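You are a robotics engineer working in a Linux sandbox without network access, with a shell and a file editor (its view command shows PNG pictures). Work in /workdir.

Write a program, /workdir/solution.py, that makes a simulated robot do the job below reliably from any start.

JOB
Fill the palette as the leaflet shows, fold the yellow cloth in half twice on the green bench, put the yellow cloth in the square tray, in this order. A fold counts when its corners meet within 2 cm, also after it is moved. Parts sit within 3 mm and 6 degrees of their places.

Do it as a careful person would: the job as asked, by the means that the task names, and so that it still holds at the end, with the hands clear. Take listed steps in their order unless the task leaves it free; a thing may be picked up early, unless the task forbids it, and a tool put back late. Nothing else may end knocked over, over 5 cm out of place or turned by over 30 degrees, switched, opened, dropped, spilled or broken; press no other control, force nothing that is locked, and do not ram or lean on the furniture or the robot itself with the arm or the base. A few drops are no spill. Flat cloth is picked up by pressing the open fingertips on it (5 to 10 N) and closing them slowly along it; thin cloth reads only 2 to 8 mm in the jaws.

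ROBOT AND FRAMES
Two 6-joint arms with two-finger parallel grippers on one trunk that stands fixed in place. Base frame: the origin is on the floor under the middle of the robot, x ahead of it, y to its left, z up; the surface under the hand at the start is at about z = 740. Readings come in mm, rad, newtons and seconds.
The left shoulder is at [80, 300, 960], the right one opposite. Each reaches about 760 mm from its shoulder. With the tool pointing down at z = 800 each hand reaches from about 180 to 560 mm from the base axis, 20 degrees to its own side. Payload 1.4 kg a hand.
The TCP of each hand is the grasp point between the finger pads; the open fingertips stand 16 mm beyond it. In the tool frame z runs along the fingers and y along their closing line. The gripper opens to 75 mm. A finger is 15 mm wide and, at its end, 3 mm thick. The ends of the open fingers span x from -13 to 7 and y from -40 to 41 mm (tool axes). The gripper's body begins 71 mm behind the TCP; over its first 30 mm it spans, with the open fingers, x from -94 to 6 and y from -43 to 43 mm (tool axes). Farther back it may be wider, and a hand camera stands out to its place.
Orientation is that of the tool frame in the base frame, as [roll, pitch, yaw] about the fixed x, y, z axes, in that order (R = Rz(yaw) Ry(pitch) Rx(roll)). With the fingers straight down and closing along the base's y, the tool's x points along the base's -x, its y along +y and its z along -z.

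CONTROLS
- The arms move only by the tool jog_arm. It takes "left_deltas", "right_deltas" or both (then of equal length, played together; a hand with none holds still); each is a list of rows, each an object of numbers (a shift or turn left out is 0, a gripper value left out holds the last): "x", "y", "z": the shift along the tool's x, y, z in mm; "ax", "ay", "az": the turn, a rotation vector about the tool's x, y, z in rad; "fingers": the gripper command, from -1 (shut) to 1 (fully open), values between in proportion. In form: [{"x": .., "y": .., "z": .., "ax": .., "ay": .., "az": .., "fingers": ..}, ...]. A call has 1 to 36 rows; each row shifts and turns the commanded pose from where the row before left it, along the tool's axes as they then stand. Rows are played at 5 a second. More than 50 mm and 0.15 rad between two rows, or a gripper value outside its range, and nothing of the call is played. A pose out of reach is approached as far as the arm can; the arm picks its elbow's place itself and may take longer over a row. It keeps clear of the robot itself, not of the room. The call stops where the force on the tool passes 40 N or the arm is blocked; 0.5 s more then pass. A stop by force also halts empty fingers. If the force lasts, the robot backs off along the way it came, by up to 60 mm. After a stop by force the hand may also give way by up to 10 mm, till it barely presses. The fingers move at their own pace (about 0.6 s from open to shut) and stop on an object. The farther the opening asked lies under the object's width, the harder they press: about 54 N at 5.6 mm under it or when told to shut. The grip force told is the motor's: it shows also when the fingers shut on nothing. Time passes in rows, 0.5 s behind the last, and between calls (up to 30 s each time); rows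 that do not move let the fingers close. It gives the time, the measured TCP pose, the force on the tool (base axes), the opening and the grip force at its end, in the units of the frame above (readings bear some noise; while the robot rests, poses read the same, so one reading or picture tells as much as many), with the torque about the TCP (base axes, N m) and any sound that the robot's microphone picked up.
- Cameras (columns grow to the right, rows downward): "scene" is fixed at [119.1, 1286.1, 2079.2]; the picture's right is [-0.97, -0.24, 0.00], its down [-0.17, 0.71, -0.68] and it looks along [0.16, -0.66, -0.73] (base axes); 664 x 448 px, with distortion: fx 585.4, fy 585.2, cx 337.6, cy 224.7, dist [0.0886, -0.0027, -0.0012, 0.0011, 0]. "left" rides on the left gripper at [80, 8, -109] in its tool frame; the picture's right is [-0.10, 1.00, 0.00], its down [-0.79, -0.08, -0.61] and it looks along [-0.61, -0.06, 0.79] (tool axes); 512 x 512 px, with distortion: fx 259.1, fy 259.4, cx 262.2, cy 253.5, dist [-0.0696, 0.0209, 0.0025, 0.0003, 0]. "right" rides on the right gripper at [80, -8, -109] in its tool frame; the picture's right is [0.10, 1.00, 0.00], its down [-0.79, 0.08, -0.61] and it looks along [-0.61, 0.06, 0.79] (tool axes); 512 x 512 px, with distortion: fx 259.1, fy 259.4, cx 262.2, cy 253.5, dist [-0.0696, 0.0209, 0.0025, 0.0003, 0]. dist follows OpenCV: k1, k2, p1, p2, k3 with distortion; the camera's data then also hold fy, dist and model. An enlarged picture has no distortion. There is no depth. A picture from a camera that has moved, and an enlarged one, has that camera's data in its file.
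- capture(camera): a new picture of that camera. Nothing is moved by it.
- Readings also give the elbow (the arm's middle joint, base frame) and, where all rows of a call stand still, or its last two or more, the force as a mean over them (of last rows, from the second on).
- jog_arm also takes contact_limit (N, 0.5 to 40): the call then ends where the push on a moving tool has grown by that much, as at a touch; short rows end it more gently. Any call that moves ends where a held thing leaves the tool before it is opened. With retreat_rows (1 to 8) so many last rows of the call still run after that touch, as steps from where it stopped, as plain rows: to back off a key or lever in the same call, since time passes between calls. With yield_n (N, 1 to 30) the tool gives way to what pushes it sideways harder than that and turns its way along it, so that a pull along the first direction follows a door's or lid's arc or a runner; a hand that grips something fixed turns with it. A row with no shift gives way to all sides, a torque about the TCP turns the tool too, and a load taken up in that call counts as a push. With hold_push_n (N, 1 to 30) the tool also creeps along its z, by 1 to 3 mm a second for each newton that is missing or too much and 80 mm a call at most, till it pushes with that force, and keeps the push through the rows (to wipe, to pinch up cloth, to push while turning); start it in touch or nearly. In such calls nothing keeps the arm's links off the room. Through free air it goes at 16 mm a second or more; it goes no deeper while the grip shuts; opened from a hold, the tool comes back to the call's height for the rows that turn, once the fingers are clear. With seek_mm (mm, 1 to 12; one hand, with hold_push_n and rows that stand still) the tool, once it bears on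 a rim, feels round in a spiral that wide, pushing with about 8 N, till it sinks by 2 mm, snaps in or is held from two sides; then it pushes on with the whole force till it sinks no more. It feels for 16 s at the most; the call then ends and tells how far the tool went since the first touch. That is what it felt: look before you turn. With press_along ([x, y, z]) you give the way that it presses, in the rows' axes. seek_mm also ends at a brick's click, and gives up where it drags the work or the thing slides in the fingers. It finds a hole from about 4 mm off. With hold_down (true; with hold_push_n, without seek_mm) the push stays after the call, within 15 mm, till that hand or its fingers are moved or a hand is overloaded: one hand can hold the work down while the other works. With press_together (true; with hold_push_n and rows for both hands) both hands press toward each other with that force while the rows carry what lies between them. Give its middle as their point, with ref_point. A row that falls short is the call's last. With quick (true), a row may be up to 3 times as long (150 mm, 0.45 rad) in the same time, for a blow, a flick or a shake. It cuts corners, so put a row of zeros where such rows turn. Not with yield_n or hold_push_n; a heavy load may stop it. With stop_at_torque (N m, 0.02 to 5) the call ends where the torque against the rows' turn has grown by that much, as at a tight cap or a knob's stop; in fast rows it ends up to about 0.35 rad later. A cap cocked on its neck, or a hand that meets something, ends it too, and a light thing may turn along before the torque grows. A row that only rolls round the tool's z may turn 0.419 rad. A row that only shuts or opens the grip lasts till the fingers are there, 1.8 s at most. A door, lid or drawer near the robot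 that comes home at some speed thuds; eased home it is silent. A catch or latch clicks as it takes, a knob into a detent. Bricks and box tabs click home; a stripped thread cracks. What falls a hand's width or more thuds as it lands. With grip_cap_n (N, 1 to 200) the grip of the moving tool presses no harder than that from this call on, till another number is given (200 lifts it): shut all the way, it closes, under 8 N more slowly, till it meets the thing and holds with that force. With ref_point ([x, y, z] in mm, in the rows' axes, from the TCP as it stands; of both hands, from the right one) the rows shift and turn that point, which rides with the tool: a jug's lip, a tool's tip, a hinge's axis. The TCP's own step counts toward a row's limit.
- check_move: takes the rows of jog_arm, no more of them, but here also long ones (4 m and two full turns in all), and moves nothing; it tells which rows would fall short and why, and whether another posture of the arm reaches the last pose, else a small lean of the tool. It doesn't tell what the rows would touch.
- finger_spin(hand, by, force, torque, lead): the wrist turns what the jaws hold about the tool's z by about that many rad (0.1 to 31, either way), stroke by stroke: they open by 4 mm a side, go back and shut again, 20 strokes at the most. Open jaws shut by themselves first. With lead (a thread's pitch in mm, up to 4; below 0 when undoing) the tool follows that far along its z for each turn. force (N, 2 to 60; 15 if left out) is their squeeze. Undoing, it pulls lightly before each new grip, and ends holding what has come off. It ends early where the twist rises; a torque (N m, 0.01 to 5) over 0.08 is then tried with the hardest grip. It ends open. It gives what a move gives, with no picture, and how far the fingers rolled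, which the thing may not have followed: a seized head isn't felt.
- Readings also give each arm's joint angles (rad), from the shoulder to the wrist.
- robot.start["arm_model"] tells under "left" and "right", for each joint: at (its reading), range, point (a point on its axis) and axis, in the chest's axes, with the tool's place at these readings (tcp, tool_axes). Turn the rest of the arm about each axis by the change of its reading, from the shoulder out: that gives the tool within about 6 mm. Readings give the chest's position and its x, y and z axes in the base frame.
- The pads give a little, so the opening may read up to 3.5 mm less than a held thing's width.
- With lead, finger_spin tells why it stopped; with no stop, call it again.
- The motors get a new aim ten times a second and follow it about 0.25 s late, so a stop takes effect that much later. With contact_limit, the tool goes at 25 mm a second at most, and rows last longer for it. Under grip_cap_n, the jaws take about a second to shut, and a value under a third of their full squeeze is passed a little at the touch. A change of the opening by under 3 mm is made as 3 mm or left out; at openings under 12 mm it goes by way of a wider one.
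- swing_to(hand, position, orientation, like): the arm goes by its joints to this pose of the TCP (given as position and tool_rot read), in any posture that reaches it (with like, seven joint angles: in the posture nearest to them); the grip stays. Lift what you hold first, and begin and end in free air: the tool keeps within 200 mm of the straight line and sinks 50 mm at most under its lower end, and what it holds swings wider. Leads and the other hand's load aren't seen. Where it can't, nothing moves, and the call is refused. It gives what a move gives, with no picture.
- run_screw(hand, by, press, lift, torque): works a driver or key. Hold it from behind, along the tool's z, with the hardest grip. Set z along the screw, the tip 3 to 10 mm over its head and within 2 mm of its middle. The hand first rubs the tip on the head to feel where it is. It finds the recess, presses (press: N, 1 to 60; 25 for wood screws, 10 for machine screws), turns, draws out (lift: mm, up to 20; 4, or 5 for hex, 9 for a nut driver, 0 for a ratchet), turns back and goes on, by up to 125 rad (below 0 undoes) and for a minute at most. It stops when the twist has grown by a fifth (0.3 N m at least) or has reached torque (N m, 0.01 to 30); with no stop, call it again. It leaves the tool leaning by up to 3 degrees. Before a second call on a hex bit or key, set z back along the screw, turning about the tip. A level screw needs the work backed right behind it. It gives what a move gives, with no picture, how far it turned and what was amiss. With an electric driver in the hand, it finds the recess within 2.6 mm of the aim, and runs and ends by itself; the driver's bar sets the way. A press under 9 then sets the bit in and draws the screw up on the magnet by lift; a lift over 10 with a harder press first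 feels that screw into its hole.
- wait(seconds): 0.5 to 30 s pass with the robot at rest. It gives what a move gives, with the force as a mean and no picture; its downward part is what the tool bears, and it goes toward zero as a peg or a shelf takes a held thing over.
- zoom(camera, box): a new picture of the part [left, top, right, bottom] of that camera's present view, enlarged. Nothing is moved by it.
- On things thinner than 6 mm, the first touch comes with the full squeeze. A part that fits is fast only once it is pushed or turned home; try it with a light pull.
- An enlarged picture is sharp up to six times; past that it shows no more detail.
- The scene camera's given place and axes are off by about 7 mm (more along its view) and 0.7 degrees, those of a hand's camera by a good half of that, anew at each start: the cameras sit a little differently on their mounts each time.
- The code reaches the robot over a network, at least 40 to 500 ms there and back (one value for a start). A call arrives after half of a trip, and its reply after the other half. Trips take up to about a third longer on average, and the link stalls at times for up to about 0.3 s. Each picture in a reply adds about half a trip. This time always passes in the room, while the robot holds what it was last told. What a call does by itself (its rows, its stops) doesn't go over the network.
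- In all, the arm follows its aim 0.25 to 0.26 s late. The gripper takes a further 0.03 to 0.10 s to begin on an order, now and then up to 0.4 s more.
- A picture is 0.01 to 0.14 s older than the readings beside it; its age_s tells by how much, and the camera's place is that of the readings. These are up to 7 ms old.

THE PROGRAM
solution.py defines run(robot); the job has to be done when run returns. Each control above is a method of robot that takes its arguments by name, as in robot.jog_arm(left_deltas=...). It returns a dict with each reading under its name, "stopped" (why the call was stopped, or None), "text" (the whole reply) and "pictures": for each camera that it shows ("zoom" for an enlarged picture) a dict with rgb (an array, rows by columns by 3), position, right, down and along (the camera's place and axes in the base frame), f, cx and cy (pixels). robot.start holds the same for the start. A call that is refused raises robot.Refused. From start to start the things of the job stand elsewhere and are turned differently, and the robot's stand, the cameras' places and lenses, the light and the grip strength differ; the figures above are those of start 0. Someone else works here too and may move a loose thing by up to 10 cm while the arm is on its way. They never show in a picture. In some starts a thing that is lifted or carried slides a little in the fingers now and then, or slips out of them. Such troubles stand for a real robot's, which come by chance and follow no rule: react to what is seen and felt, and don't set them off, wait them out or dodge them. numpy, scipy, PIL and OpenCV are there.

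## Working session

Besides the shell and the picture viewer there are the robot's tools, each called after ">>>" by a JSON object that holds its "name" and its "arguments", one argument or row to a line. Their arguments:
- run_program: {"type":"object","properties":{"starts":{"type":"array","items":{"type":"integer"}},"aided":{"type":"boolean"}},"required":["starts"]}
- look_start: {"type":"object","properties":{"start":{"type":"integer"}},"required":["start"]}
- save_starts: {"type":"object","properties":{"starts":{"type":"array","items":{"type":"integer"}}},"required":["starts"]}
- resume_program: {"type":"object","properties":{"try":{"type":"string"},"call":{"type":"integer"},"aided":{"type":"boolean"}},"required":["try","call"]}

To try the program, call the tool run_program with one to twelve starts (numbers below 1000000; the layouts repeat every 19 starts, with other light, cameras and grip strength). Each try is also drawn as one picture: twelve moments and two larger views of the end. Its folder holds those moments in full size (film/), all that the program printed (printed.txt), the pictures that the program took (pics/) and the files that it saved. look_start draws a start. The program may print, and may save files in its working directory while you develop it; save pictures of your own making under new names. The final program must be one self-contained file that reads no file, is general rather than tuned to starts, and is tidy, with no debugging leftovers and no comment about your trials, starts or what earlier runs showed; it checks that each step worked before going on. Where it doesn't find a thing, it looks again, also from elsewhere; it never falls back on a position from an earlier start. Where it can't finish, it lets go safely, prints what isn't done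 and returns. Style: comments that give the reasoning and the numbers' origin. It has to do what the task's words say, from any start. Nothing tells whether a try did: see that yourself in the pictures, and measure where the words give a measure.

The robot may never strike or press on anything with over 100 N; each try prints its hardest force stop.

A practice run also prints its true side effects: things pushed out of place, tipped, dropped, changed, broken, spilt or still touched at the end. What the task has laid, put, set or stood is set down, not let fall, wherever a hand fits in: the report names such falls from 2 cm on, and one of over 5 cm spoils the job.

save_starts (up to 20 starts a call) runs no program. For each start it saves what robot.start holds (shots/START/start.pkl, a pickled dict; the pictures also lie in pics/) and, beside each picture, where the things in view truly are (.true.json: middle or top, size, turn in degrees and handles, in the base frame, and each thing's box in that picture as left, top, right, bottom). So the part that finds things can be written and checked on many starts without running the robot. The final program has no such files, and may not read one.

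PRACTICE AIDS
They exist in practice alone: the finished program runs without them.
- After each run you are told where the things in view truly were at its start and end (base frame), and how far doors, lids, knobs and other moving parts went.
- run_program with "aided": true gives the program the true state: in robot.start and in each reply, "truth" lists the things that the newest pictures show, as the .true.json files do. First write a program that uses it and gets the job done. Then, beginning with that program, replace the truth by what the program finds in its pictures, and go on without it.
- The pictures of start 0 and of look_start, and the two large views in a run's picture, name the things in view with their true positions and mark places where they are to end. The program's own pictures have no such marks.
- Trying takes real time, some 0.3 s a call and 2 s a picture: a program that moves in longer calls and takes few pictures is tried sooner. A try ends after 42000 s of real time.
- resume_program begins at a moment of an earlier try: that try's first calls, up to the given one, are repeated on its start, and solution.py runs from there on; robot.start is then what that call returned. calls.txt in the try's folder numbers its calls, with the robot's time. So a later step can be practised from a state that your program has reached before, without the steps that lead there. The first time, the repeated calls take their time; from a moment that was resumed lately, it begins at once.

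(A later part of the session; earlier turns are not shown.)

```bash
cd /workdir; cat src/10_base.py src/20_view.py
```

```text
import cv2
import numpy as np
from scipy import ndimage
from scipy.optimize import least_squares
from scipy.spatial.transform import Rotation

# Lengths are in mm and angles in rad. A pose is a 4 x 4 matrix in the base frame.
DEG = np.pi / 180
UP = np.array([0.0, 0.0, 1.0])
BENCH = 740.0  # height of the bench top; the calibration takes it as its datum


class GiveUp(Exception):
    """A step can't be done."""


class Disturbed(Exception):
    """A move didn't run as planned; the step has to look again and start over."""


# ------------------------------------------------------------------ geometry

def rot_x(a):
    c, s = np.cos(a), np.sin(a)
    return np.array([[1, 0, 0], [0, c, -s], [0, s, c]])


def rot_y(a):
    c, s = np.cos(a), np.sin(a)
    return np.array([[c, 0, s], [0, 1, 0], [-s, 0, c]])


def rot_z(a):
    c, s = np.cos(a), np.sin(a)
    return np.array([[c, -s, 0], [s, c, 0], [0, 0, 1]])


def rot(vector):
    return cv2.Rodrigues(np.array(vector, float))[0]


def rot_vector(R):
    return Rotation.from_matrix(R).as_rotvec()


def pose(p=(0, 0, 0), R=np.eye(3)):
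    T = np.eye(4)
    T[:3, :3], T[:3, 3] = R, p
    return T


def inverse(T):
    return pose(-T[:3, :3].T @ T[:3, 3], T[:3, :3].T)


def apply(T, points):
    return np.asarray(points, float) @ T[:3, :3].T + T[:3, 3]


def shifted(T, by):
    return pose(T[:3, 3] + by, T[:3, :3])


def norm(v):
    return np.linalg.norm(v, axis=-1)


def unit(v):
    v = np.asarray(v, float)
    return v / np.maximum(norm(v), 1e-9)[..., None]


def heading(v):
    return np.arctan2(v[1], v[0])


def level(angle):
    """The level unit vector with that heading."""
    return np.array([np.cos(angle), np.sin(angle), 0.0])


def wrap(angle):
    return (angle + np.pi) % (2 * np.pi) - np.pi


def at_height(xy, z):
    return np.array([xy[0], xy[1], z], float)


def hand_down(yaw, lean=0.0, toward=None):
    """Fingers down with the camera looking along `yaw`, then leant so that they point `toward` a heading."""
    toward = yaw if toward is None else toward
    return rot_z(toward) @ rot_y(-lean) @ rot_z(yaw - toward) @ rot_y(np.pi)


# ------------------------------------------------------------------ the arms

# Link lengths of robot.start["arm_model"], brought to zero angles. Joints: base yaw, three
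# parallel pitches, wrist yaw, roll. The left arm is the mirror image of the right one.
UPPER_ARM, FOREARM, WRIST, SHOULDER_OUT = 264.0, np.array([-60.0, 0, 245.0]), 74.0, 20.0
WRIST_TO_TCP = np.array([44.0, 0, 166.3])
# The joints' ranges; the elbow's begins where the arm is straight (0.24 rad).
JOINT_LOW = np.array([-2.5, -1.53, 0.30, -1.53, -1.53, -2.05])
JOINT_HIGH = np.array([2.5, 2.05, 3.05, 1.53, 1.53, 2.05])
ROW_MM, ROW_RAD, CALL_ROWS = 45.0, 0.135, 36  # just inside the limits of jog_arm
ROW_JOINT = 0.16  # what a joint follows in one row without falling behind
JAW = 75.0
# What the calibration expects of an arm (see Arm.set_errors), and the spread about it.
USUAL_ERRORS = np.r_[np.zeros(6), np.array([0.3, 0.1, 0.9]) * DEG, np.zeros(9)]
ERROR_SPREAD = np.r_[np.array([0.7, 0.6, 0.6, 2.0, 2.0, 3.0, 0.3, 0.3, 0.3]) * DEG,
                     np.full(3, 4.0), np.full(3, 0.4 * DEG), np.full(3, 4.0)]
# Outermost points of a hand (tool axes): open fingertips, finger roots, body, camera, wrist motors.
HAND = np.array([[x, side * y, z] for side in (-1, 1) for x, y, z in
                 [(6, 40, 16), (-4, 40, 16), (10, 68, -68), (-94, 68, -68), (98, 22, -95), (98, 22, -130),
                  (-95, 45, -170), (5, 45, -170), (-95, 45, -280), (5, 45, -280)]], float)


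class Arm:
    """Kinematics of one arm, and the map between the poses that are read and the true ones."""

    def __init__(self, name, start):
        self.name = name
        self.side = 1 if name == "left" else -1
        self.base = np.array([60.0, 300.0 * self.side, 960.0])
        self.update(start)
        self.aim = self.read                # the commanded pose, in the terms of the readings
        self.opening = self.width           # the commanded opening
        self.given_mount = inverse(self.read) @ camera_pose(start["pictures"][name])
        self.white_balance = np.ones(3, np.float32)
        self.set_errors(USUAL_ERRORS)
        self.lens = View(start["pictures"][name], self)

    def update(self, reply):
        turn = Rotation.from_euler("xyz", reply[self.name + "_tool_rot"]).as_matrix()
        self.read = pose(reply[self.name + "_position"], turn)
        self.width = reply[self.name + "_gripper_width"]
        self.force = np.array(reply[self.name + "_ft_force"])

    def set_errors(self, errors):
        """Six joint zero errors, three sags, the camera's shift and turn, and the TCP's error amid its work space."""
        self.errors = errors
        middle = self.joints(pose(self.base + [330, 0, -160], hand_down(0)))
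        self.offset = errors[15:18] + (self.forward(middle) - self.forward(middle + self.bend(middle)))[:3, 3]
        self.mount = pose(self.given_mount[:3, 3] + errors[9:12], rot(errors[12:15]) @ self.given_mount[:3, :3])

    def bend(self, q):
        """How far the links stand from their motors: a zero error, and a sag that grows with the lever."""
        upper, fore, hand = np.sin(q[1]), np.sin(q[1] + q[2] - 0.24), np.sin(q[1] + q[2] + q[3])
        levers = [0, upper + 0.6 * fore + 0.2 * hand - 0.8, fore + 0.3 * hand - 0.9, hand, 0, 0]
        return self.errors[:6] + np.r_[0, self.errors[6:9], 0, 0] * levers

    def forward(self, q):
        pitch = np.cumsum(q[1:4])
        wrist = (rot_y(pitch[0]) @ UP * UPPER_ARM + rot_y(pitch[1]) @ FOREARM
                 + rot_y(pitch[2]) @ UP * WRIST + [SHOULDER_OUT, 0, 0])
        R = rot_z(q[0]) @ rot_y(pitch[2]) @ rot_x(q[4]) @ rot_z(q[5])
        return pose(self.base + rot_z(q[0]) @ wrist + R @ WRIST_TO_TCP, R)

    def joints(self, T):
        """The elbow-up joint angles of a pose; too far away, they are those of the straight arm."""
        wrist = T[:3, 3] - T[:3, :3] @ WRIST_TO_TCP - self.base
        yaw = heading(wrist)
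        M = rot_z(-yaw) @ T[:3, :3]
        pitch = np.arctan2(M[0, 2], M[2, 2]) % (2 * np.pi)
        out = norm(wrist[:2]) - SHOULDER_OUT - WRIST * np.sin(pitch)
        up = wrist[2] - WRIST * np.cos(pitch)
        fore = norm(FOREARM)
        bow = np.arccos(np.clip((out ** 2 + up ** 2 - UPPER_ARM ** 2 - fore ** 2) / (2 * UPPER_ARM * fore), -1, 1))
        shoulder = np.arctan2(out, up) - np.arctan2(fore * np.sin(bow), UPPER_ARM + fore * np.cos(bow))
        elbow = bow + np.arctan2(-FOREARM[0], FOREARM[2])
        return np.array([yaw, shoulder, elbow, pitch - shoulder - elbow,
                         -np.arcsin(np.clip(M[1, 2], -1, 1)), np.arctan2(M[1, 0], M[1, 1])])

    def true_of(self, read):
        q = self.joints(read)
        return shifted(self.forward(q + self.bend(q)), self.offset)

    def motors_for(self, T):
        q = self.joints(shifted(T, -self.offset))
        return q - self.bend(q - self.bend(q))

    def slack(self, T):
        """How far (rad) the nearest joint is from its end at a true pose; below 0 it is out of reach."""
        q = self.joints(shifted(T, -self.offset))
        if q[2] < JOINT_LOW[2]:
            return -1.0
        both = np.array([q, q - self.bend(q)])  # the links have their stops, the motors their ranges
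        return min((both - JOINT_LOW).min(), (JOINT_HIGH - both).min())

    @property
    def pose(self):
        return self.true_of(self.read)

    @property
    def goal(self):
        """The true pose that the present command stands for."""
        return self.true_of(self.aim)

    def between(self, start, q_end, share):
        """A straight line for the TCP, with the turn of a move by joints, which never winds the wrist up."""
        q_start = self.joints(start)
        by_joints = self.forward(q_start + share * (q_end - q_start))
        straight = pose((1 - share) * start[:3, 3] + share * self.forward(q_end)[:3, 3], by_joints[:3, :3])
        for part in np.linspace(1, 0, 11):
            T = shifted(by_joints, part * (straight[:3, 3] - by_joints[:3, 3]))
            q = self.joints(T)
            if np.all(q > JOINT_LOW) and np.all(q < JOINT_HIGH):
                break
        return T


class Rig:
    """The robot: moves in true poses, and pictures with true camera poses."""

    def __init__(self, robot):
        self.robot = robot
        self.left, self.right = Arm("left", robot.start), Arm("right", robot.start)
        self.arms = (self.left, self.right)

    def other(self, arm):
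        return self.right if arm is self.left else self.left

    def take(self, reply):
        for arm in self.arms:
            arm.update(reply)
        return reply

    def wait(self, seconds=0.5):
        self.take(self.robot.wait(seconds=seconds))

    def send(self, rows, **options):
        """Plays rows ({arm: list}); gives why they were stopped, or None."""
        for first in range(0, len(next(iter(rows.values()))), CALL_ROWS):
            deltas = {arm.name + "_deltas": part[first:first + CALL_ROWS] for arm, part in rows.items()}
            reply = self.take(self.robot.jog_arm(**deltas, **options))
            if reply["stopped"] or "out of reach" in reply["text"]:
                return reply["stopped"] or "the hand fell short"
        return None

    def play(self, paths, step=ROW_MM, opening=None, loaded=False, **options):
        """Moves the arms together through true poses ({arm: [poses]}), `step` mm a row at most.

        `loaded` tells that the hands are meant to end held back by something.
        """
        aims = {arm: [arm.aim] for arm in paths}
        for ends in zip(*paths.values()):
            if any(arm.slack(T) < 0 for arm, T in zip(paths, ends)):
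                raise Disturbed("a pose is out of reach")
            goals = [arm.motors_for(T) for arm, T in zip(paths, ends)]
            count = 1
            while True:
                legs = [[aims[arm][-1]] + [arm.between(aims[arm][-1], q, (i + 1) / count) for i in range(count)]
                        for arm, q in zip(paths, goals)]
                steps = [inverse(a) @ b for leg in legs for a, b in zip(leg, leg[1:])]
                turns = [np.abs(np.diff([arm.joints(T) for T in leg], axis=0)).max() for arm, leg in zip(paths, legs)]
                excess = max(max(norm(d[:3, 3]) / step, norm(rot_vector(d[:3, :3])) / ROW_RAD) for d in steps)
                excess = max(excess, min(max(turns) / ROW_JOINT, 30 / count))
                if excess <= 1:
                    break
                count = int(np.ceil(count * excess))
            for arm, leg in zip(paths, legs):
                aims[arm] += leg[1:]
        rows = {}
        for arm, chain in aims.items():
            if opening is not None:
                arm.opening = opening
            steps = [inverse(a) @ b for a, b in zip(chain, chain[1:])]
            rows[arm] = [dict(zip(("x", "y", "z", "ax", "ay", "az", "fingers"),
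                                  map(float, [*d[:3, 3], *rot_vector(d[:3, :3]), finger_command(arm.opening)])))
                         for d in steps]
        stopped = self.send(rows, **options)
        for arm, chain in aims.items():
            # The robot doesn't tell its command, and shifts it at stops and after pressing. In free
            # air the tool rests within 5 mm of it, so the readings draw the belief back.
            miss = inverse(chain[-1]) @ arm.read
            share = 1.0 if stopped else 0.0 if loaded else 1.0 if norm(miss[:3, 3]) > 7 else 0.4
            arm.aim = chain[-1] @ pose(share * miss[:3, 3], rot(share * rot_vector(miss[:3, :3])))
        return stopped

    def move_both(self, paths, **options):
        stopped = self.play(paths, **options)
        if stopped:
            raise Disturbed(stopped)

    def move(self, arm, *path, **options):
        self.move_both({arm: list(path)}, **options)

    def settle(self, goals, within=1.5, tries=4):
        """Takes out what the joints' friction leaves between the hands and their poses ({arm: pose})."""
        for _ in range(tries):
            off = {arm: [T] for arm, T in goals.items() if norm(T[:3, 3] - arm.pose[:3, 3]) > within}
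            if not off:
                return
            for arm in off:
                arm.aim = arm.read
            self.move_both(off)

    def fingers(self, arms, opening, rows=1, **options):
        """Brings the jaws to an opening, evenly over so many rows."""
        steps = {arm: [{"fingers": finger_command(w)} for w in np.linspace(arm.opening, opening, rows + 1)[1:]] for arm in arms}
        for arm in arms:
            arm.opening = opening
        return self.send(steps, **options)

    def look(self, arm, point=None, span=None):
        """A picture of a hand's camera; with a point, enlarged so that it is `span` mm wide there."""
        for _ in range(5):
            if point is None:
                picture = self.robot.capture(camera=arm.name)["pictures"][arm.name]
            else:
                local = apply(inverse(arm.pose @ arm.mount), point)
                half = np.clip(span / 2 * arm.lens.focal[0] / norm(local), 43, 255)
                middle = np.clip(arm.lens.pixels(local), half, 512 - half)
                box = [int(v) for v in (*(middle - half), *(middle + half))]
                picture = self.robot.zoom(camera=arm.name, box=box)["pictures"]["zoom"]
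            before, arm.read = arm.read, camera_pose(picture) @ inverse(arm.given_mount)
            # A picture is older than its pose, so it only counts if the arm has been at rest.
            if norm(arm.read[:3, 3] - before[:3, 3]) < 0.6:
                break
        return View(picture, arm)


def finger_command(opening):
    return float(np.clip(2 * opening / JAW - 1, -1, 1))


def camera_pose(picture):
    axes = np.column_stack([picture["right"], picture["down"], picture["along"]])
    return pose(picture["position"], Rotation.from_matrix(axes).as_matrix())


# ------------------------------------------------------------------ pictures

# A finger as two convex parts (tool axes, y from its pad outward), and the outline of the hand's
# body as its camera sees it; both measured on pictures of one hand taken by the other.
FINGER = [np.array([[6, 0, 16], [6, 2.5, 16], [-4, 0, 16], [-4, 2.5, 16], [8, 0, -10], [8, 6.5, -10],
                    [-25, 0, -10], [-25, 6.5, -10]], float),
          np.array([[8, 0, -10], [8, 6.5, -10], [-25, 0, -10], [-25, 6.5, -10], [10, 0, -68], [10, 30, -68],
                    [-85, 0, -68], [-85, 30, -68]], float)]
BODY_OUTLINE = np.array([[x, y, z] for x in (6, -85) for y in (-58, 58) for z in (-72, -115)], float)


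class View:
    """A picture of a hand's camera with its lens and its true pose."""

    def __init__(self, picture, arm):
        self.rgb = picture["rgb"]
        self.focal = np.array([picture["f"], picture.get("fy", picture["f"])], float)
        self.centre = np.array([picture["cx"], picture["cy"]], float)
        self.dist = np.array(picture.get("dist", np.zeros(5)), float)
        self.arm, self.read, self.width = arm, arm.read, arm.width
        self.colour = self.rgb * arm.white_balance

    @property
    def pose(self):
        return self.arm.true_of(self.read) @ self.arm.mount

    def pixels(self, local):
        """Pixels of points that are given in the camera's frame."""
        depth = np.maximum(local[..., 2], 1.0)
        x, y = local[..., 0] / depth, local[..., 1] / depth
        k1, k2, p1, p2, k3 = self.dist
        r = np.minimum(x * x + y * y, 4.0)
        gain = 1 + r * (k1 + r * (k2 + r * k3))
        bent = [x * gain + 2 * p1 * x * y + p2 * (r + 2 * x * x), y * gain + p1 * (r + 2 * y * y) + 2 * p2 * x * y]
        return np.stack(bent, -1) * self.focal + self.centre

    def project(self, points):
        return self.pixels(apply(inverse(self.pose), points))

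    def local_rays(self, pixels):
        K = np.array([[self.focal[0], 0, self.centre[0]], [0, self.focal[1], self.centre[1]], [0, 0, 1]])
        flat = cv2.undistortPointsIter(np.array(pixels, float).reshape(-1, 1, 2), K, self.dist, None, None,
                                       (cv2.TERM_CRITERIA_COUNT, 12, 0)).reshape(-1, 2)
        return np.column_stack([flat, np.ones(len(flat))]).reshape(np.shape(pixels)[:-1] + (3,))

    def on_plane(self, pixels, z):
        T = self.pose
        rays = self.local_rays(pixels) @ T[:3, :3].T
        return T[:3, 3] + rays * (z - T[2, 3]) / np.minimum(rays[..., 2:], -0.05)

    def inside(self, pixels, margin=2):
        return np.all((pixels > margin) & (pixels < np.array(self.rgb.shape[1::-1]) - 1 - margin), axis=-1)

    def silhouette(self, local, margin):
        """Mask of the convex hull of points in the camera's frame, grown by `margin` pixels."""
        mask = np.zeros(self.rgb.shape[:2], np.uint8)
        hull = cv2.convexHull(np.clip(self.pixels(local), -5000, 5000).round().astype(np.int32))
        cv2.fillConvexPoly(mask, hull, 1)
        cv2.polylines(mask, [hull], True, 1, max(1, int(round(2 * margin))))
        return mask > 0

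    def clear_of_hand(self, margin=1.5):
        """Mask of the pixels that the camera's own hand doesn't hide; the margin is in mm."""
        to_camera = inverse(self.arm.mount)
        parts = [BODY_OUTLINE] + [(part + [0, self.width / 2, 0]) * [1, side, 1] for part in FINGER for side in (-1, 1)]
        return ~np.any([self.silhouette(apply(to_camera, part), margin * self.focal[0] / 140) for part in parts], axis=0)

    def from_above(self, image, grid, z):
        """An image of this view as it lies on a level plane; 0 where the view doesn't reach."""
        pixels = self.project(grid.points(z)).astype(np.float32)
        return cv2.remap(image.astype(np.float32), pixels[..., 0], pixels[..., 1], cv2.INTER_LINEAR)


class Grid:
    """A map of the bench: columns run along the base's x, rows along its y."""

    def __init__(self, low, high, cell):
        self.low, self.cell = np.array(low[:2], float), cell
        self.shape = tuple(np.ceil((np.array(high[:2]) - self.low) / cell).astype(int)[::-1] + 1)

    def points(self, z):
        rows, columns = np.indices(self.shape)
        return np.dstack([self.low[0] + columns * self.cell, self.low[1] + rows * self.cell, np.full(self.shape, z)])

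    def place(self, cells):
        """Base x, y of (column, row)."""
        return self.low + np.asarray(cells, float) * self.cell

    def cells(self, points):
        return (np.asarray(points, float)[..., :2] - self.low) / self.cell

    def sample(self, image, points):
        return sample(image, self.cells(points))


def sample(image, pixels):
    return ndimage.map_coordinates(np.asarray(image, np.float32), [pixels[..., 1], pixels[..., 0]], order=1, mode="nearest")


def blur(image, sigma):
    return cv2.GaussianBlur(np.asarray(image, np.float32), (0, 0), sigma)


def rectangle_edges(middle, half, z, spacing):
    """Points along a level rectangle's sides, clear of its corners, and their outward normals."""
    points, normals = [], []
    for axis in (0, 1):
        for sign in (-1, 1):
            span = half[1 - axis] - 2
            for along in np.linspace(-span, span, max(2, int(2 * span / spacing))):
                normal = np.eye(3)[axis] * sign
                points.append(at_height(middle, z) + normal * half[axis] + np.eye(3)[1 - axis] * along)
                normals.append(normal)
    return np.array(points), np.array(normals)


def find_edges(image, pixels, directions, reach):
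    """The steepest rise along each direction within `reach` pixels: its offset and its height."""
    span = np.arange(-reach - 1, reach + 1.01, 0.5)
    values = sample(image, pixels[:, None] + directions[:, None] * span[:, None])
    rise, middle = values[:, 4:] - values[:, :-4], span[2:-2]
    peak, each = np.clip(rise.argmax(1), 1, rise.shape[1] - 2), np.arange(len(pixels))
    before, top, after = rise[each, peak - 1], rise[each, peak], rise[each, peak + 1]
    fraction = np.clip(0.5 * (before - after) / np.minimum(before - 2 * top + after, -1e-6), -1, 1)
    return middle[peak] + 0.5 * fraction, top


def fit_edges(view, image, T, points, normals, reaches, least_rise, usable=None, prior=None):
    """Refines a thing's pose T in the camera's frame, till its edges lie where the image rises along their normals.

    `prior` holds the tolerated shifts and turns of the first guess, in the thing's axes. Gives
    the pose and, for each point, whether an edge was found there.
    """
    tangents = np.cross(normals, UP)
    guess = T
    for reach in reaches:
        pixels = view.pixels(apply(T, points))
        across = unit(view.pixels(apply(T, points + tangents)) - pixels)[:, ::-1] * [1, -1]
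        across *= np.sign(((view.pixels(apply(T, points + normals)) - pixels) * across).sum(1))[:, None]
        offset, rise = find_edges(image, pixels, across, reach)
        seen = (rise > least_rise) & view.inside(pixels)
        if usable is not None:
            seen &= sample(usable, pixels) > 0.99
        if seen.sum() < 8:
            return guess, np.zeros(len(points), bool)
        target = pixels + across * offset[:, None]

        def misses(change):
            moved = T @ pose(change[:3], rot(change[3:]))
            return ((view.pixels(apply(moved, points)) - target) * across).sum(1)

        for _ in range(4):
            miss = misses(np.zeros(6))
            slopes = np.column_stack([(misses(1e-4 * e) - miss) / 1e-4 for e in np.eye(6)])
            weights = seen / (1 + (miss / (reach / 5)) ** 2)
            gone = inverse(guess) @ T
            hold = np.full(6, 1e-6) if prior is None else 1 / np.square(prior)
            change = -np.linalg.solve(slopes.T @ (slopes * weights[:, None]) + np.diag(hold),
                                      slopes.T @ (weights * miss) + hold * np.r_[gone[:3, 3], rot_vector(gone[:3, :3])])
            T = T @ pose(change[:3], rot(change[3:]))
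    return T, seen & (np.abs(misses(np.zeros(6))) < 0.4 * reaches[-1])
```

```bash
cd /workdir; cat src/35_bench.py src/50_tray.py src/60_clothsee.py
```

```text
# ------------------------------------------------------------------ the bench

# Under white light the bench has a hue of 85 to 110 degrees and a saturation near 0.18; board
# and tray have 30 to 35 and 0.4 to 0.55, the cloth 37 to 50 (60 in a glare) and 0.6 or more.
TIPS = np.array([1.0, 0.0, 16.0])  # the middle of the fingertips' ends, in tool axes


def hue_and_saturation(colour):
    hsv = cv2.cvtColor(np.asarray(colour, np.float32).reshape(-1, 1, 3), cv2.COLOR_RGB2HSV).reshape(np.shape(colour))
    return hsv[..., 0], hsv[..., 1]


def materials(view):
    """Masks of the bench's green, of wood and of the cloth's yellow."""
    hue, saturation = hue_and_saturation(blur(view.colour, 0.7))
    clear = view.clear_of_hand()
    green = (hue > 62) & (hue < 135) & (saturation > 0.085) & (saturation < 0.32)
    yellow = (hue < 64) & (saturation > np.interp(hue, [33, 38, 50], [1.0, 0.55, 0.38]))
    wood = (hue > 27) & (hue < 42) & (saturation > 0.25) & (saturation < 0.66) & ~yellow
    return green & clear, wood & clear, yellow & clear


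def depth_inside(mask, cell):
    """How far (mm) each cell of a mask lies from its edge."""
    return cv2.distanceTransform(mask.astype(np.uint8), cv2.DIST_L2, cv2.DIST_MASK_PRECISE) * cell


def largest_part(mask):
    labels, count = ndimage.label(mask)
    return labels == np.bincount(labels.ravel(), minlength=2)[1:].argmax() + 1


def on_tips(point, R):
    """The TCP pose that puts the fingertips at a point."""
    return pose(point - R @ TIPS, R)


def tips_of(T):
    return apply(T, TIPS)


class Bench:
    """Maps of the bench, from pictures that both hands take from high above it."""

    grid = Grid((100, -600), (860, 760), 3.0)

    def __init__(self, views, palette):
        self.views, grid = views, self.grid
        votes = np.zeros((5,) + grid.shape)
        for view in views:
            green, wood, yellow = materials(view)
            # At half a pan's height, a cell is free air if bench or board shows behind it.
            for index, (mask, height) in enumerate([(green, 0), (wood, 9), (yellow, 5), (green | wood, 14), (view.clear_of_hand(), 14)]):
                votes[index] += view.from_above(mask, grid, BENCH + height)
        green, self.wood, yellow, free = votes[:4] > 0.5 * np.maximum(votes[4], 1)
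        self.bare = ndimage.binary_opening(votes[0] > 0.5, iterations=2)
        self.cloth = largest_part(ndimage.binary_opening(yellow, iterations=2))
        self.to_cloth = depth_inside(~self.cloth, grid.cell)
        points = grid.points(PALETTE_TOP)
        local = apply(inverse(palette), points)
        self.palette = within(local[..., 0], local[..., 1], np.add(PALETTE_HALF, 4))
        x = points[..., 0]
        self.near = np.percentile(np.where(green, x, np.inf).min(1)[green.any(1)], 30)
        # All else that stands there is either large, as the leaflet and the shelves are, or may be a pan.
        standing = ~free & ~self.palette & (self.to_cloth > 6)
        solid = depth_inside(depth_inside(~standing, grid.cell) < 7, grid.cell) > 40
        self.large = depth_inside(~solid, grid.cell) < 36
        self.small = standing & ~self.large & (x > self.near)
        self.far = ndimage.minimum_filter1d(np.where(self.large & (x > 450), x, x.max()).min(1), 11)

    def has_room(self, points):
        """Whether points are clear of what stands at the back; the leaflet leans back by 0.73 mm a mm."""
        far = np.interp(points[:, 1], self.grid.low[1] + np.arange(len(self.far)) * self.grid.cell, self.far)
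        return np.all(points[:, 0] < far + 0.6 * (points[:, 2] - BENCH))

    def allows(self, arm, T, floor=BENCH + 30, margin=0.05):
        """Whether the arm reaches T, with the hand's body above `floor` and all of the hand in free room."""
        points = apply(T, HAND)
        return (points[HAND[:, 2] < 0, 2].min() > floor and hand_is_clear(arm, T, BENCH - 25, margin)
                and self.has_room(points[HAND[:, 2] < 0]))


def survey(rig, palette):
    """Looks over the whole bench with both hands, near to far, and parks them."""
    views = []
    rig.move_both({arm: [above(arm)] for arm in rig.arms}, opening=JAW)
    for x, z, lean in ((250, 1020, 0.0), (380, 1000, 0.15), (460, 1020, 0.42)):
        rig.move_both({arm: [pose([x, y, z], hand_down(0, lean))] for arm, y in zip(rig.arms, (330, -180))})
        views += [rig.look(arm) for arm in rig.arms]
    rig.move(rig.right, parked(rig.right))
    return Bench(views, palette)


def above(arm, height=BENCH + 130, T=None):
    """A pose, or the present one, raised till the fingertips are at a height; far out it also draws back."""
    low = arm.goal if T is None else T
    T = shifted(low, UP * max(0, height - tips_of(low)[2]))
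    while arm.slack(T) < 0.02 and norm(T[:2, 3] - arm.base[:2]) > 300:
        T = shifted(T, -5 * level(heading(T[:3, 3] - arm.base)))
    return T if arm.slack(T) >= 0 else low


def hover(rig, bench, arm, point, distance, turn=0.0):
    """Brings a hand's camera to look at a point from as steeply above as it gets; tells whether it could."""
    outward = heading(point - arm.base)
    for lean in np.arange(0, 0.9, 0.08):
        for yaw in (turn, turn + 0.9, turn - 0.9, 1.7, -1.7):
            T = camera_on(arm, hand_down(outward + yaw, lean, outward), point, distance, (0, -0.55))
            if tips_of(T)[2] > BENCH + 70 and bench.allows(arm, T, BENCH + 90, 0.08):
                rig.move(arm, above(arm, min(tips_of(T)[2], BENCH + 100)), T)
                return True
    return False


def leaning(arm, tips, yaw, margin=0.08):
    """The fingertips at a point, the hand turned to `yaw` and leant outward no more than the reach needs."""
    for lean in np.arange(0, 1.5, 0.05):
        T = on_tips(tips, hand_down(yaw, lean, heading(tips - arm.base)))
        if arm.slack(T) > margin:
            return T
    raise Disturbed("a point is out of reach")


def yaw_of(T):
    return heading(np.cross(T[:3, 1], UP))


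def stances(bench, arm, tips, across):
    """The poses with the fingertips on a point and the jaws closing along a heading, each with its cost."""
    for yaw in (across - np.pi / 2, across + np.pi / 2):
        for lean in np.arange(-0.49, 0.71, 0.07):
            T = on_tips(tips, hand_down(yaw, lean))
            if bench.allows(arm, T, BENCH + 25, 0.07) and arm.slack(shifted(T, UP * 35)) > 0.02:
                yield abs(lean) + 0.2 * abs(arm.joints(T)[5]), T


def stance(bench, arm, tips, across):
    return min(stances(bench, arm, tips, across), key=lambda each: each[0], default=(0, None))[1]


def pinch(rig, arm, T, opening, force, slide=(0, 0, 0)):
    """Presses the open fingertips on cloth from close above, and shuts them slowly along it as the hand slides."""
    rig.move(arm, shifted(T, UP * 10), step=20, opening=opening)
    rig.settle({arm: shifted(T, UP * 10)}, 1.5, 3)
    rig.play({arm: [shifted(T, -UP * 2)]}, step=6)
    step = dict(zip("xyz", map(float, T[:3, :3].T @ slide / 8)))
    rows = [{"fingers": finger_command(opening)}] * 4 + [dict(step, fingers=finger_command(w)) for w in np.linspace(opening, 0, 9)[1:]]
    rig.send({arm: rows + [{"fingers": -1.0}]}, hold_push_n=force, press_along=[float(v) for v in T[:3, :3].T @ -UP])
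    arm.opening, arm.aim = 0, arm.read


def draw_cloth_aside(rig, bench, height):
    """Takes the cloth where it is widest, and draws it to a bare place away from the pans."""
    grid, points = bench.grid, bench.grid.points(BENCH)
    middle = points[np.unravel_index(depth_inside(bench.cloth, grid.cell).argmax(), grid.shape)]
    taken = depth_inside(bench.bare | (bench.to_cloth < 12), grid.cell) < 12
    # A hidden pan most likely lies under the cloth's side that is toward the palette.
    cost = 2.0 * taken + (bench.to_cloth < 35) * np.clip(0.3 + (points[..., 1] - middle[1]) / 100, 0, 1.5)
    moves = []
    for by in (length * level(angle) for length in (70, 100, 130) for angle in np.arange(0, 2 * np.pi, 0.25)):
        for arm in rig.arms:
            if norm((middle + by - arm.base)[:2]) < 540 and 270 < (middle + by)[0] < 510:
                moves.append((grid.sample(cost, points[bench.cloth] + by).mean() + norm(middle - arm.base) / 5000, arm, by))
    _, arm, by = min(moves, key=lambda move: move[0], default=(0, None, None))
    T = arm and stance(bench, arm, middle, heading(cv2.PCACompute(points[bench.cloth], None)[1][0]) + np.pi / 2)
    if T is None:
        raise Disturbed("the hand can't get at the cloth")
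    note('aside', arm.name, middle, by)
    rig.move(rig.other(arm), above(rig.other(arm)), parked(rig.other(arm)))
    rig.move(arm, above(arm), above(arm, BENCH + 90, T), opening=55)
    pinch(rig, arm, T, 55, 5.0)
    rig.play({arm: [leaning(arm, middle + share * by + UP * z, yaw_of(T)) for share, z in ((0, height), (1, height), (1, 12))]}, step=25)
    rig.fingers([arm], 55)
    rig.move(arm, above(arm), parked(arm))


# ------------------------------------------------------------------ the tray

TRAY_HALF, TRAY_WALL = 110.0, 6.0
TRAY_FLOOR, TRAY_TOP = BENCH + 5, BENCH + 30


def find_tray(views):
    """The tray's pose at the height of its floor, turned by less than 45 degrees."""
    def shape(x, y):
        out = np.maximum(abs(x), abs(y)) - TRAY_HALF
        band, around = (out > -18) & (out < 0), (out >= 0) & (out < 18)
        return band / band.sum() - around / around.sum()

    # Upright walls stand where the pictures show wood both at their foot and at their top.
    grid = Bench.grid
    wood, other = np.zeros((2,) + grid.shape)
    for view in views:
        green, wooden, _ = materials(view)
        wood += view.from_above(wooden, grid, TRAY_TOP)
        other += np.maximum(view.from_above(green, grid, BENCH), view.from_above(green, grid, TRAY_TOP))
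    score, T = match_shape(np.clip(wood, 0, 1) * np.clip(1 - other, 0, 1), grid, shape, 185, np.arange(-45, 45, 1.5) * DEG)
    if score < 0.55:
        raise Disturbed("the tray is nowhere to be seen")
    return shifted(T, UP * TRAY_FLOOR)


def tray_corners(tray):
    return apply(tray, np.column_stack([CORNERS * TRAY_HALF, np.zeros(4)]))


def slide_tray(rig, bench, tray, by):
    """Takes the tray by its right wall, and slides it along the bench."""
    arm = rig.right
    wall = at_height(apply(tray, [0, TRAY_WALL / 2 - TRAY_HALF, 0]), TRAY_TOP - 14)
    T = stance(bench, arm, wall, heading(tray[:3, 1]))
    if T is None:
        raise Disturbed("the hand can't get at the tray")
    rig.move(arm, above(arm), above(arm, BENCH + 90, T), shifted(T, UP * 30), opening=32)
    rig.settle({arm: shifted(T, UP * 30)}, 2, 2)
    rig.move(arm, T, step=10)
    rig.fingers([arm], 0)
    held = 2 < arm.width < 10
    if held:
        rig.move(arm, shifted(T, by), step=15)
    rig.fingers([arm], 32)
    rig.move(arm, shifted(arm.pose, UP * 30), above(arm), step=25)
    if not held:
        raise Disturbed("the jaws didn't close on the tray")


# ------------------------------------------------------------------ seeing the cloth

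SIDE = 305.0           # of the square cloth, measured on pictures of it spread out
CLOTH_TOP = BENCH + 1.5


class Tip:
    """A point of the cloth's outline in one picture, as it would lie if it were flat on the bench."""

    def __init__(self, view, one, other):
        """`one` and `other` are the outline's points on its two sides, from the tip outward."""
        lines = []
        for side in (one[3:], other[3:]):
            middle = side.mean(0)
            along = np.linalg.svd(side - middle)[2][0]
            lines.append((middle, along * np.sign(along @ (side[-1] - side[0]))))
        (a, self.first), (b, self.second) = lines
        meet = a + self.first * np.linalg.lstsq(np.column_stack([self.first, -self.second]), b - a, rcond=None)[0][0]
        self.blunt = norm(meet - one[0])
        self.bent = max(np.std(np.cross(side - middle, along)[:, 2]) for side, (middle, along) in zip((one[3:], other[3:]), lines))
        self.point = meet if self.blunt < 3 else one[0]
        self.inward = unit(self.first + self.second)
        self.angle = np.arccos(np.clip(self.first @ self.second, -1, 1))
        self.view, self.ray = view, unit(self.point - view.pose[:3, 3])
        # A real corner that lies flat is square, straight to 0.25 mm and sharp to 1.5 mm; the end of a fold is rounder.
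        self.doubt = (abs(self.angle - np.pi / 2) / (35 * DEG) + max(0, self.bent - 0.25) / 0.5 + max(0, self.blunt - 1.5) / 1.5)


def tips_in(view, reach=22):
    """The pointed parts of the cloth's outline, each judged by `reach` mm on both sides."""
    yellow = cv2.morphologyEx(materials(view)[2].astype(np.uint8), cv2.MORPH_OPEN, np.ones((2, 2), np.uint8))
    clear = cv2.erode(view.clear_of_hand().astype(np.uint8), np.ones((5, 5), np.uint8), borderValue=0)
    tips = []
    for contour in cv2.findContours(yellow, cv2.RETR_EXTERNAL, cv2.CHAIN_APPROX_NONE)[0]:
        if cv2.contourArea(contour) < 1000:
            continue
        pixels = ndimage.gaussian_filter1d(contour[:, 0].astype(float), 1.0, axis=0, mode="wrap")
        points = view.on_plane(pixels, CLOTH_TOP)
        run = np.r_[0, np.cumsum(norm(np.diff(points, axis=0)))]
        steps = np.arange(0, run[-1], 1.0)
        free = np.interp(steps, run, sample(clear, pixels)) > 0.99
        points = np.column_stack([np.interp(steps, run, column) for column in points.T])
        sense = np.sign(np.cross(points, np.roll(points, -1, axis=0))[:, 2].sum())
        turn = 0
        for span in (reach // 3, reach):
            back, ahead = points - np.roll(points, span, axis=0), np.roll(points, -span, axis=0) - points
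            turn = turn + sense * np.arctan2(np.cross(back, ahead)[:, 2], (back * ahead).sum(1)) / 2
        peaks = (turn == ndimage.maximum_filter1d(turn, reach, mode="wrap")) & (turn > 45 * DEG)
        for index in np.flatnonzero(peaks & ndimage.minimum_filter1d(free, reach + 1, mode="wrap")):
            sides = [(index + way * np.arange(reach)) % len(points) for way in (-1, 1)]
            tips.append(Tip(view, *(points[side[free[side]]] for side in sides)))
    return tips


class Corner:
    """Where the rays to some tips meet, and how doubtful it is that a real corner lies flat there."""

    def __init__(self, tips):
        across = [np.eye(3) - np.outer(tip.ray, tip.ray) for tip in tips]
        lowest = 0.003 * np.outer(UP, UP)  # a lone ray ends on the bench
        self.point = np.linalg.solve(sum(across) + lowest, sum(A @ tip.point for A, tip in zip(across, tips)) + lowest @ tips[0].point)
        self.miss = max(norm(A @ (self.point - tip.point)) for A, tip in zip(across, tips))
        self.height = self.point[2] - CLOTH_TOP
        self.inward = unit(sum(tip.inward for tip in tips))
        lone = len({tip.view.arm for tip in tips}) == 1
        self.doubt = np.median([tip.doubt for tip in tips]) + max(0, self.height - 6) / 15 + 0.7 * lone
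        self.point[2] = BENCH


class Cloth:
    """The cloth as pictures from several places show it."""

    grid = Grid((100, -600), (800, 600), 2.0)

    def __init__(self, views):
        grid = self.grid
        yellow, other = np.zeros((2,) + grid.shape)
        for view in views:
            mask = ndimage.binary_fill_holes(materials(view)[2])
            yellow += view.from_above(mask, grid, CLOTH_TOP)
            other += view.from_above(view.clear_of_hand(4) & ~mask, grid, CLOTH_TOP)
        self.mask = ndimage.binary_fill_holes(largest_part(ndimage.binary_opening(yellow > other + 0.4, iterations=2)))
        self.points = grid.points(BENCH)[self.mask]
        self.area = len(self.points) * grid.cell ** 2
        if self.area < 4000:
            raise Disturbed("the cloth is nowhere to be seen")
        self.middle = self.points.mean(0)
        self.whole = (yellow + other)[ndimage.binary_dilation(self.mask, iterations=2)].min() > 0.3
        to_cloth = depth_inside(~self.mask, grid.cell)
        tips = sorted((tip for view in views for tip in tips_in(view) if grid.sample(to_cloth, tip.point[None])[0] < 25), key=lambda tip: tip.doubt)
        self.corners = []
        while tips:
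            same = [tips.pop(0)]
            for tip in sorted(tips, key=lambda tip: norm(tip.point - same[0].point)):
                joined = Corner(same + [tip])
                if all(tip.view is not each.view for each in same) and tip.inward @ same[0].inward > 0.6 and joined.miss < 5 and -12 < joined.height < 50:
                    same.append(tip)
                    tips.remove(tip)
            if all(norm(Corner(same).point - corner.point) > 12 for corner in self.corners):
                self.corners.append(Corner(same))

    def frame(self):
        """The corners of the smallest rectangle round the cloth: near right, far right, far left, near left."""
        box = np.array([at_height(xy, BENCH) for xy in cv2.boxPoints(cv2.minAreaRect(self.points[:, :2].astype(np.float32)))])
        return np.array(sorted(box, key=lambda corner: heading(corner - box.mean(0))))

    def corner_near(self, point, within):
        return min((corner for corner in self.corners if norm(corner.point - point) < within), key=lambda corner: corner.doubt, default=None)


def see_cloth(rig, middle):
    """Both hands look down on the cloth, on its near part and on its far part."""
    rig.move_both({arm: [above(arm)] for arm in rig.arms}, opening=JAW)
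    for _ in range(3):
        views = []
        for x in np.clip(middle[0] + np.array([-105, 10]), [255, 300], [400, 470]):
            places = {arm: np.array([x, np.clip(middle[1], -130, 130) + arm.side * 150, 1000]) for arm in rig.arms}
            rig.move_both({arm: [leaning(arm, place, 0.0)] for arm, place in places.items()})
            views += [rig.look(arm, middle, 470) for arm in rig.arms]
        cloth = Cloth(views)
        if cloth.whole and norm(cloth.middle - middle) < 110:
            break
        middle = cloth.middle
    return cloth


def sight_corner(rig, arm, point, inward, within):
    """A corner's place as a hand's own camera sees it from close by, or None."""
    tips = [tip for tip in tips_in(rig.look(arm, point, 130), 18) if norm(tip.point - point) < within and tip.inward @ inward > 0.7]
    return min((at_height(tip.point, BENCH) for tip in tips), key=lambda seen: (seen - point) @ inward, default=None)
```

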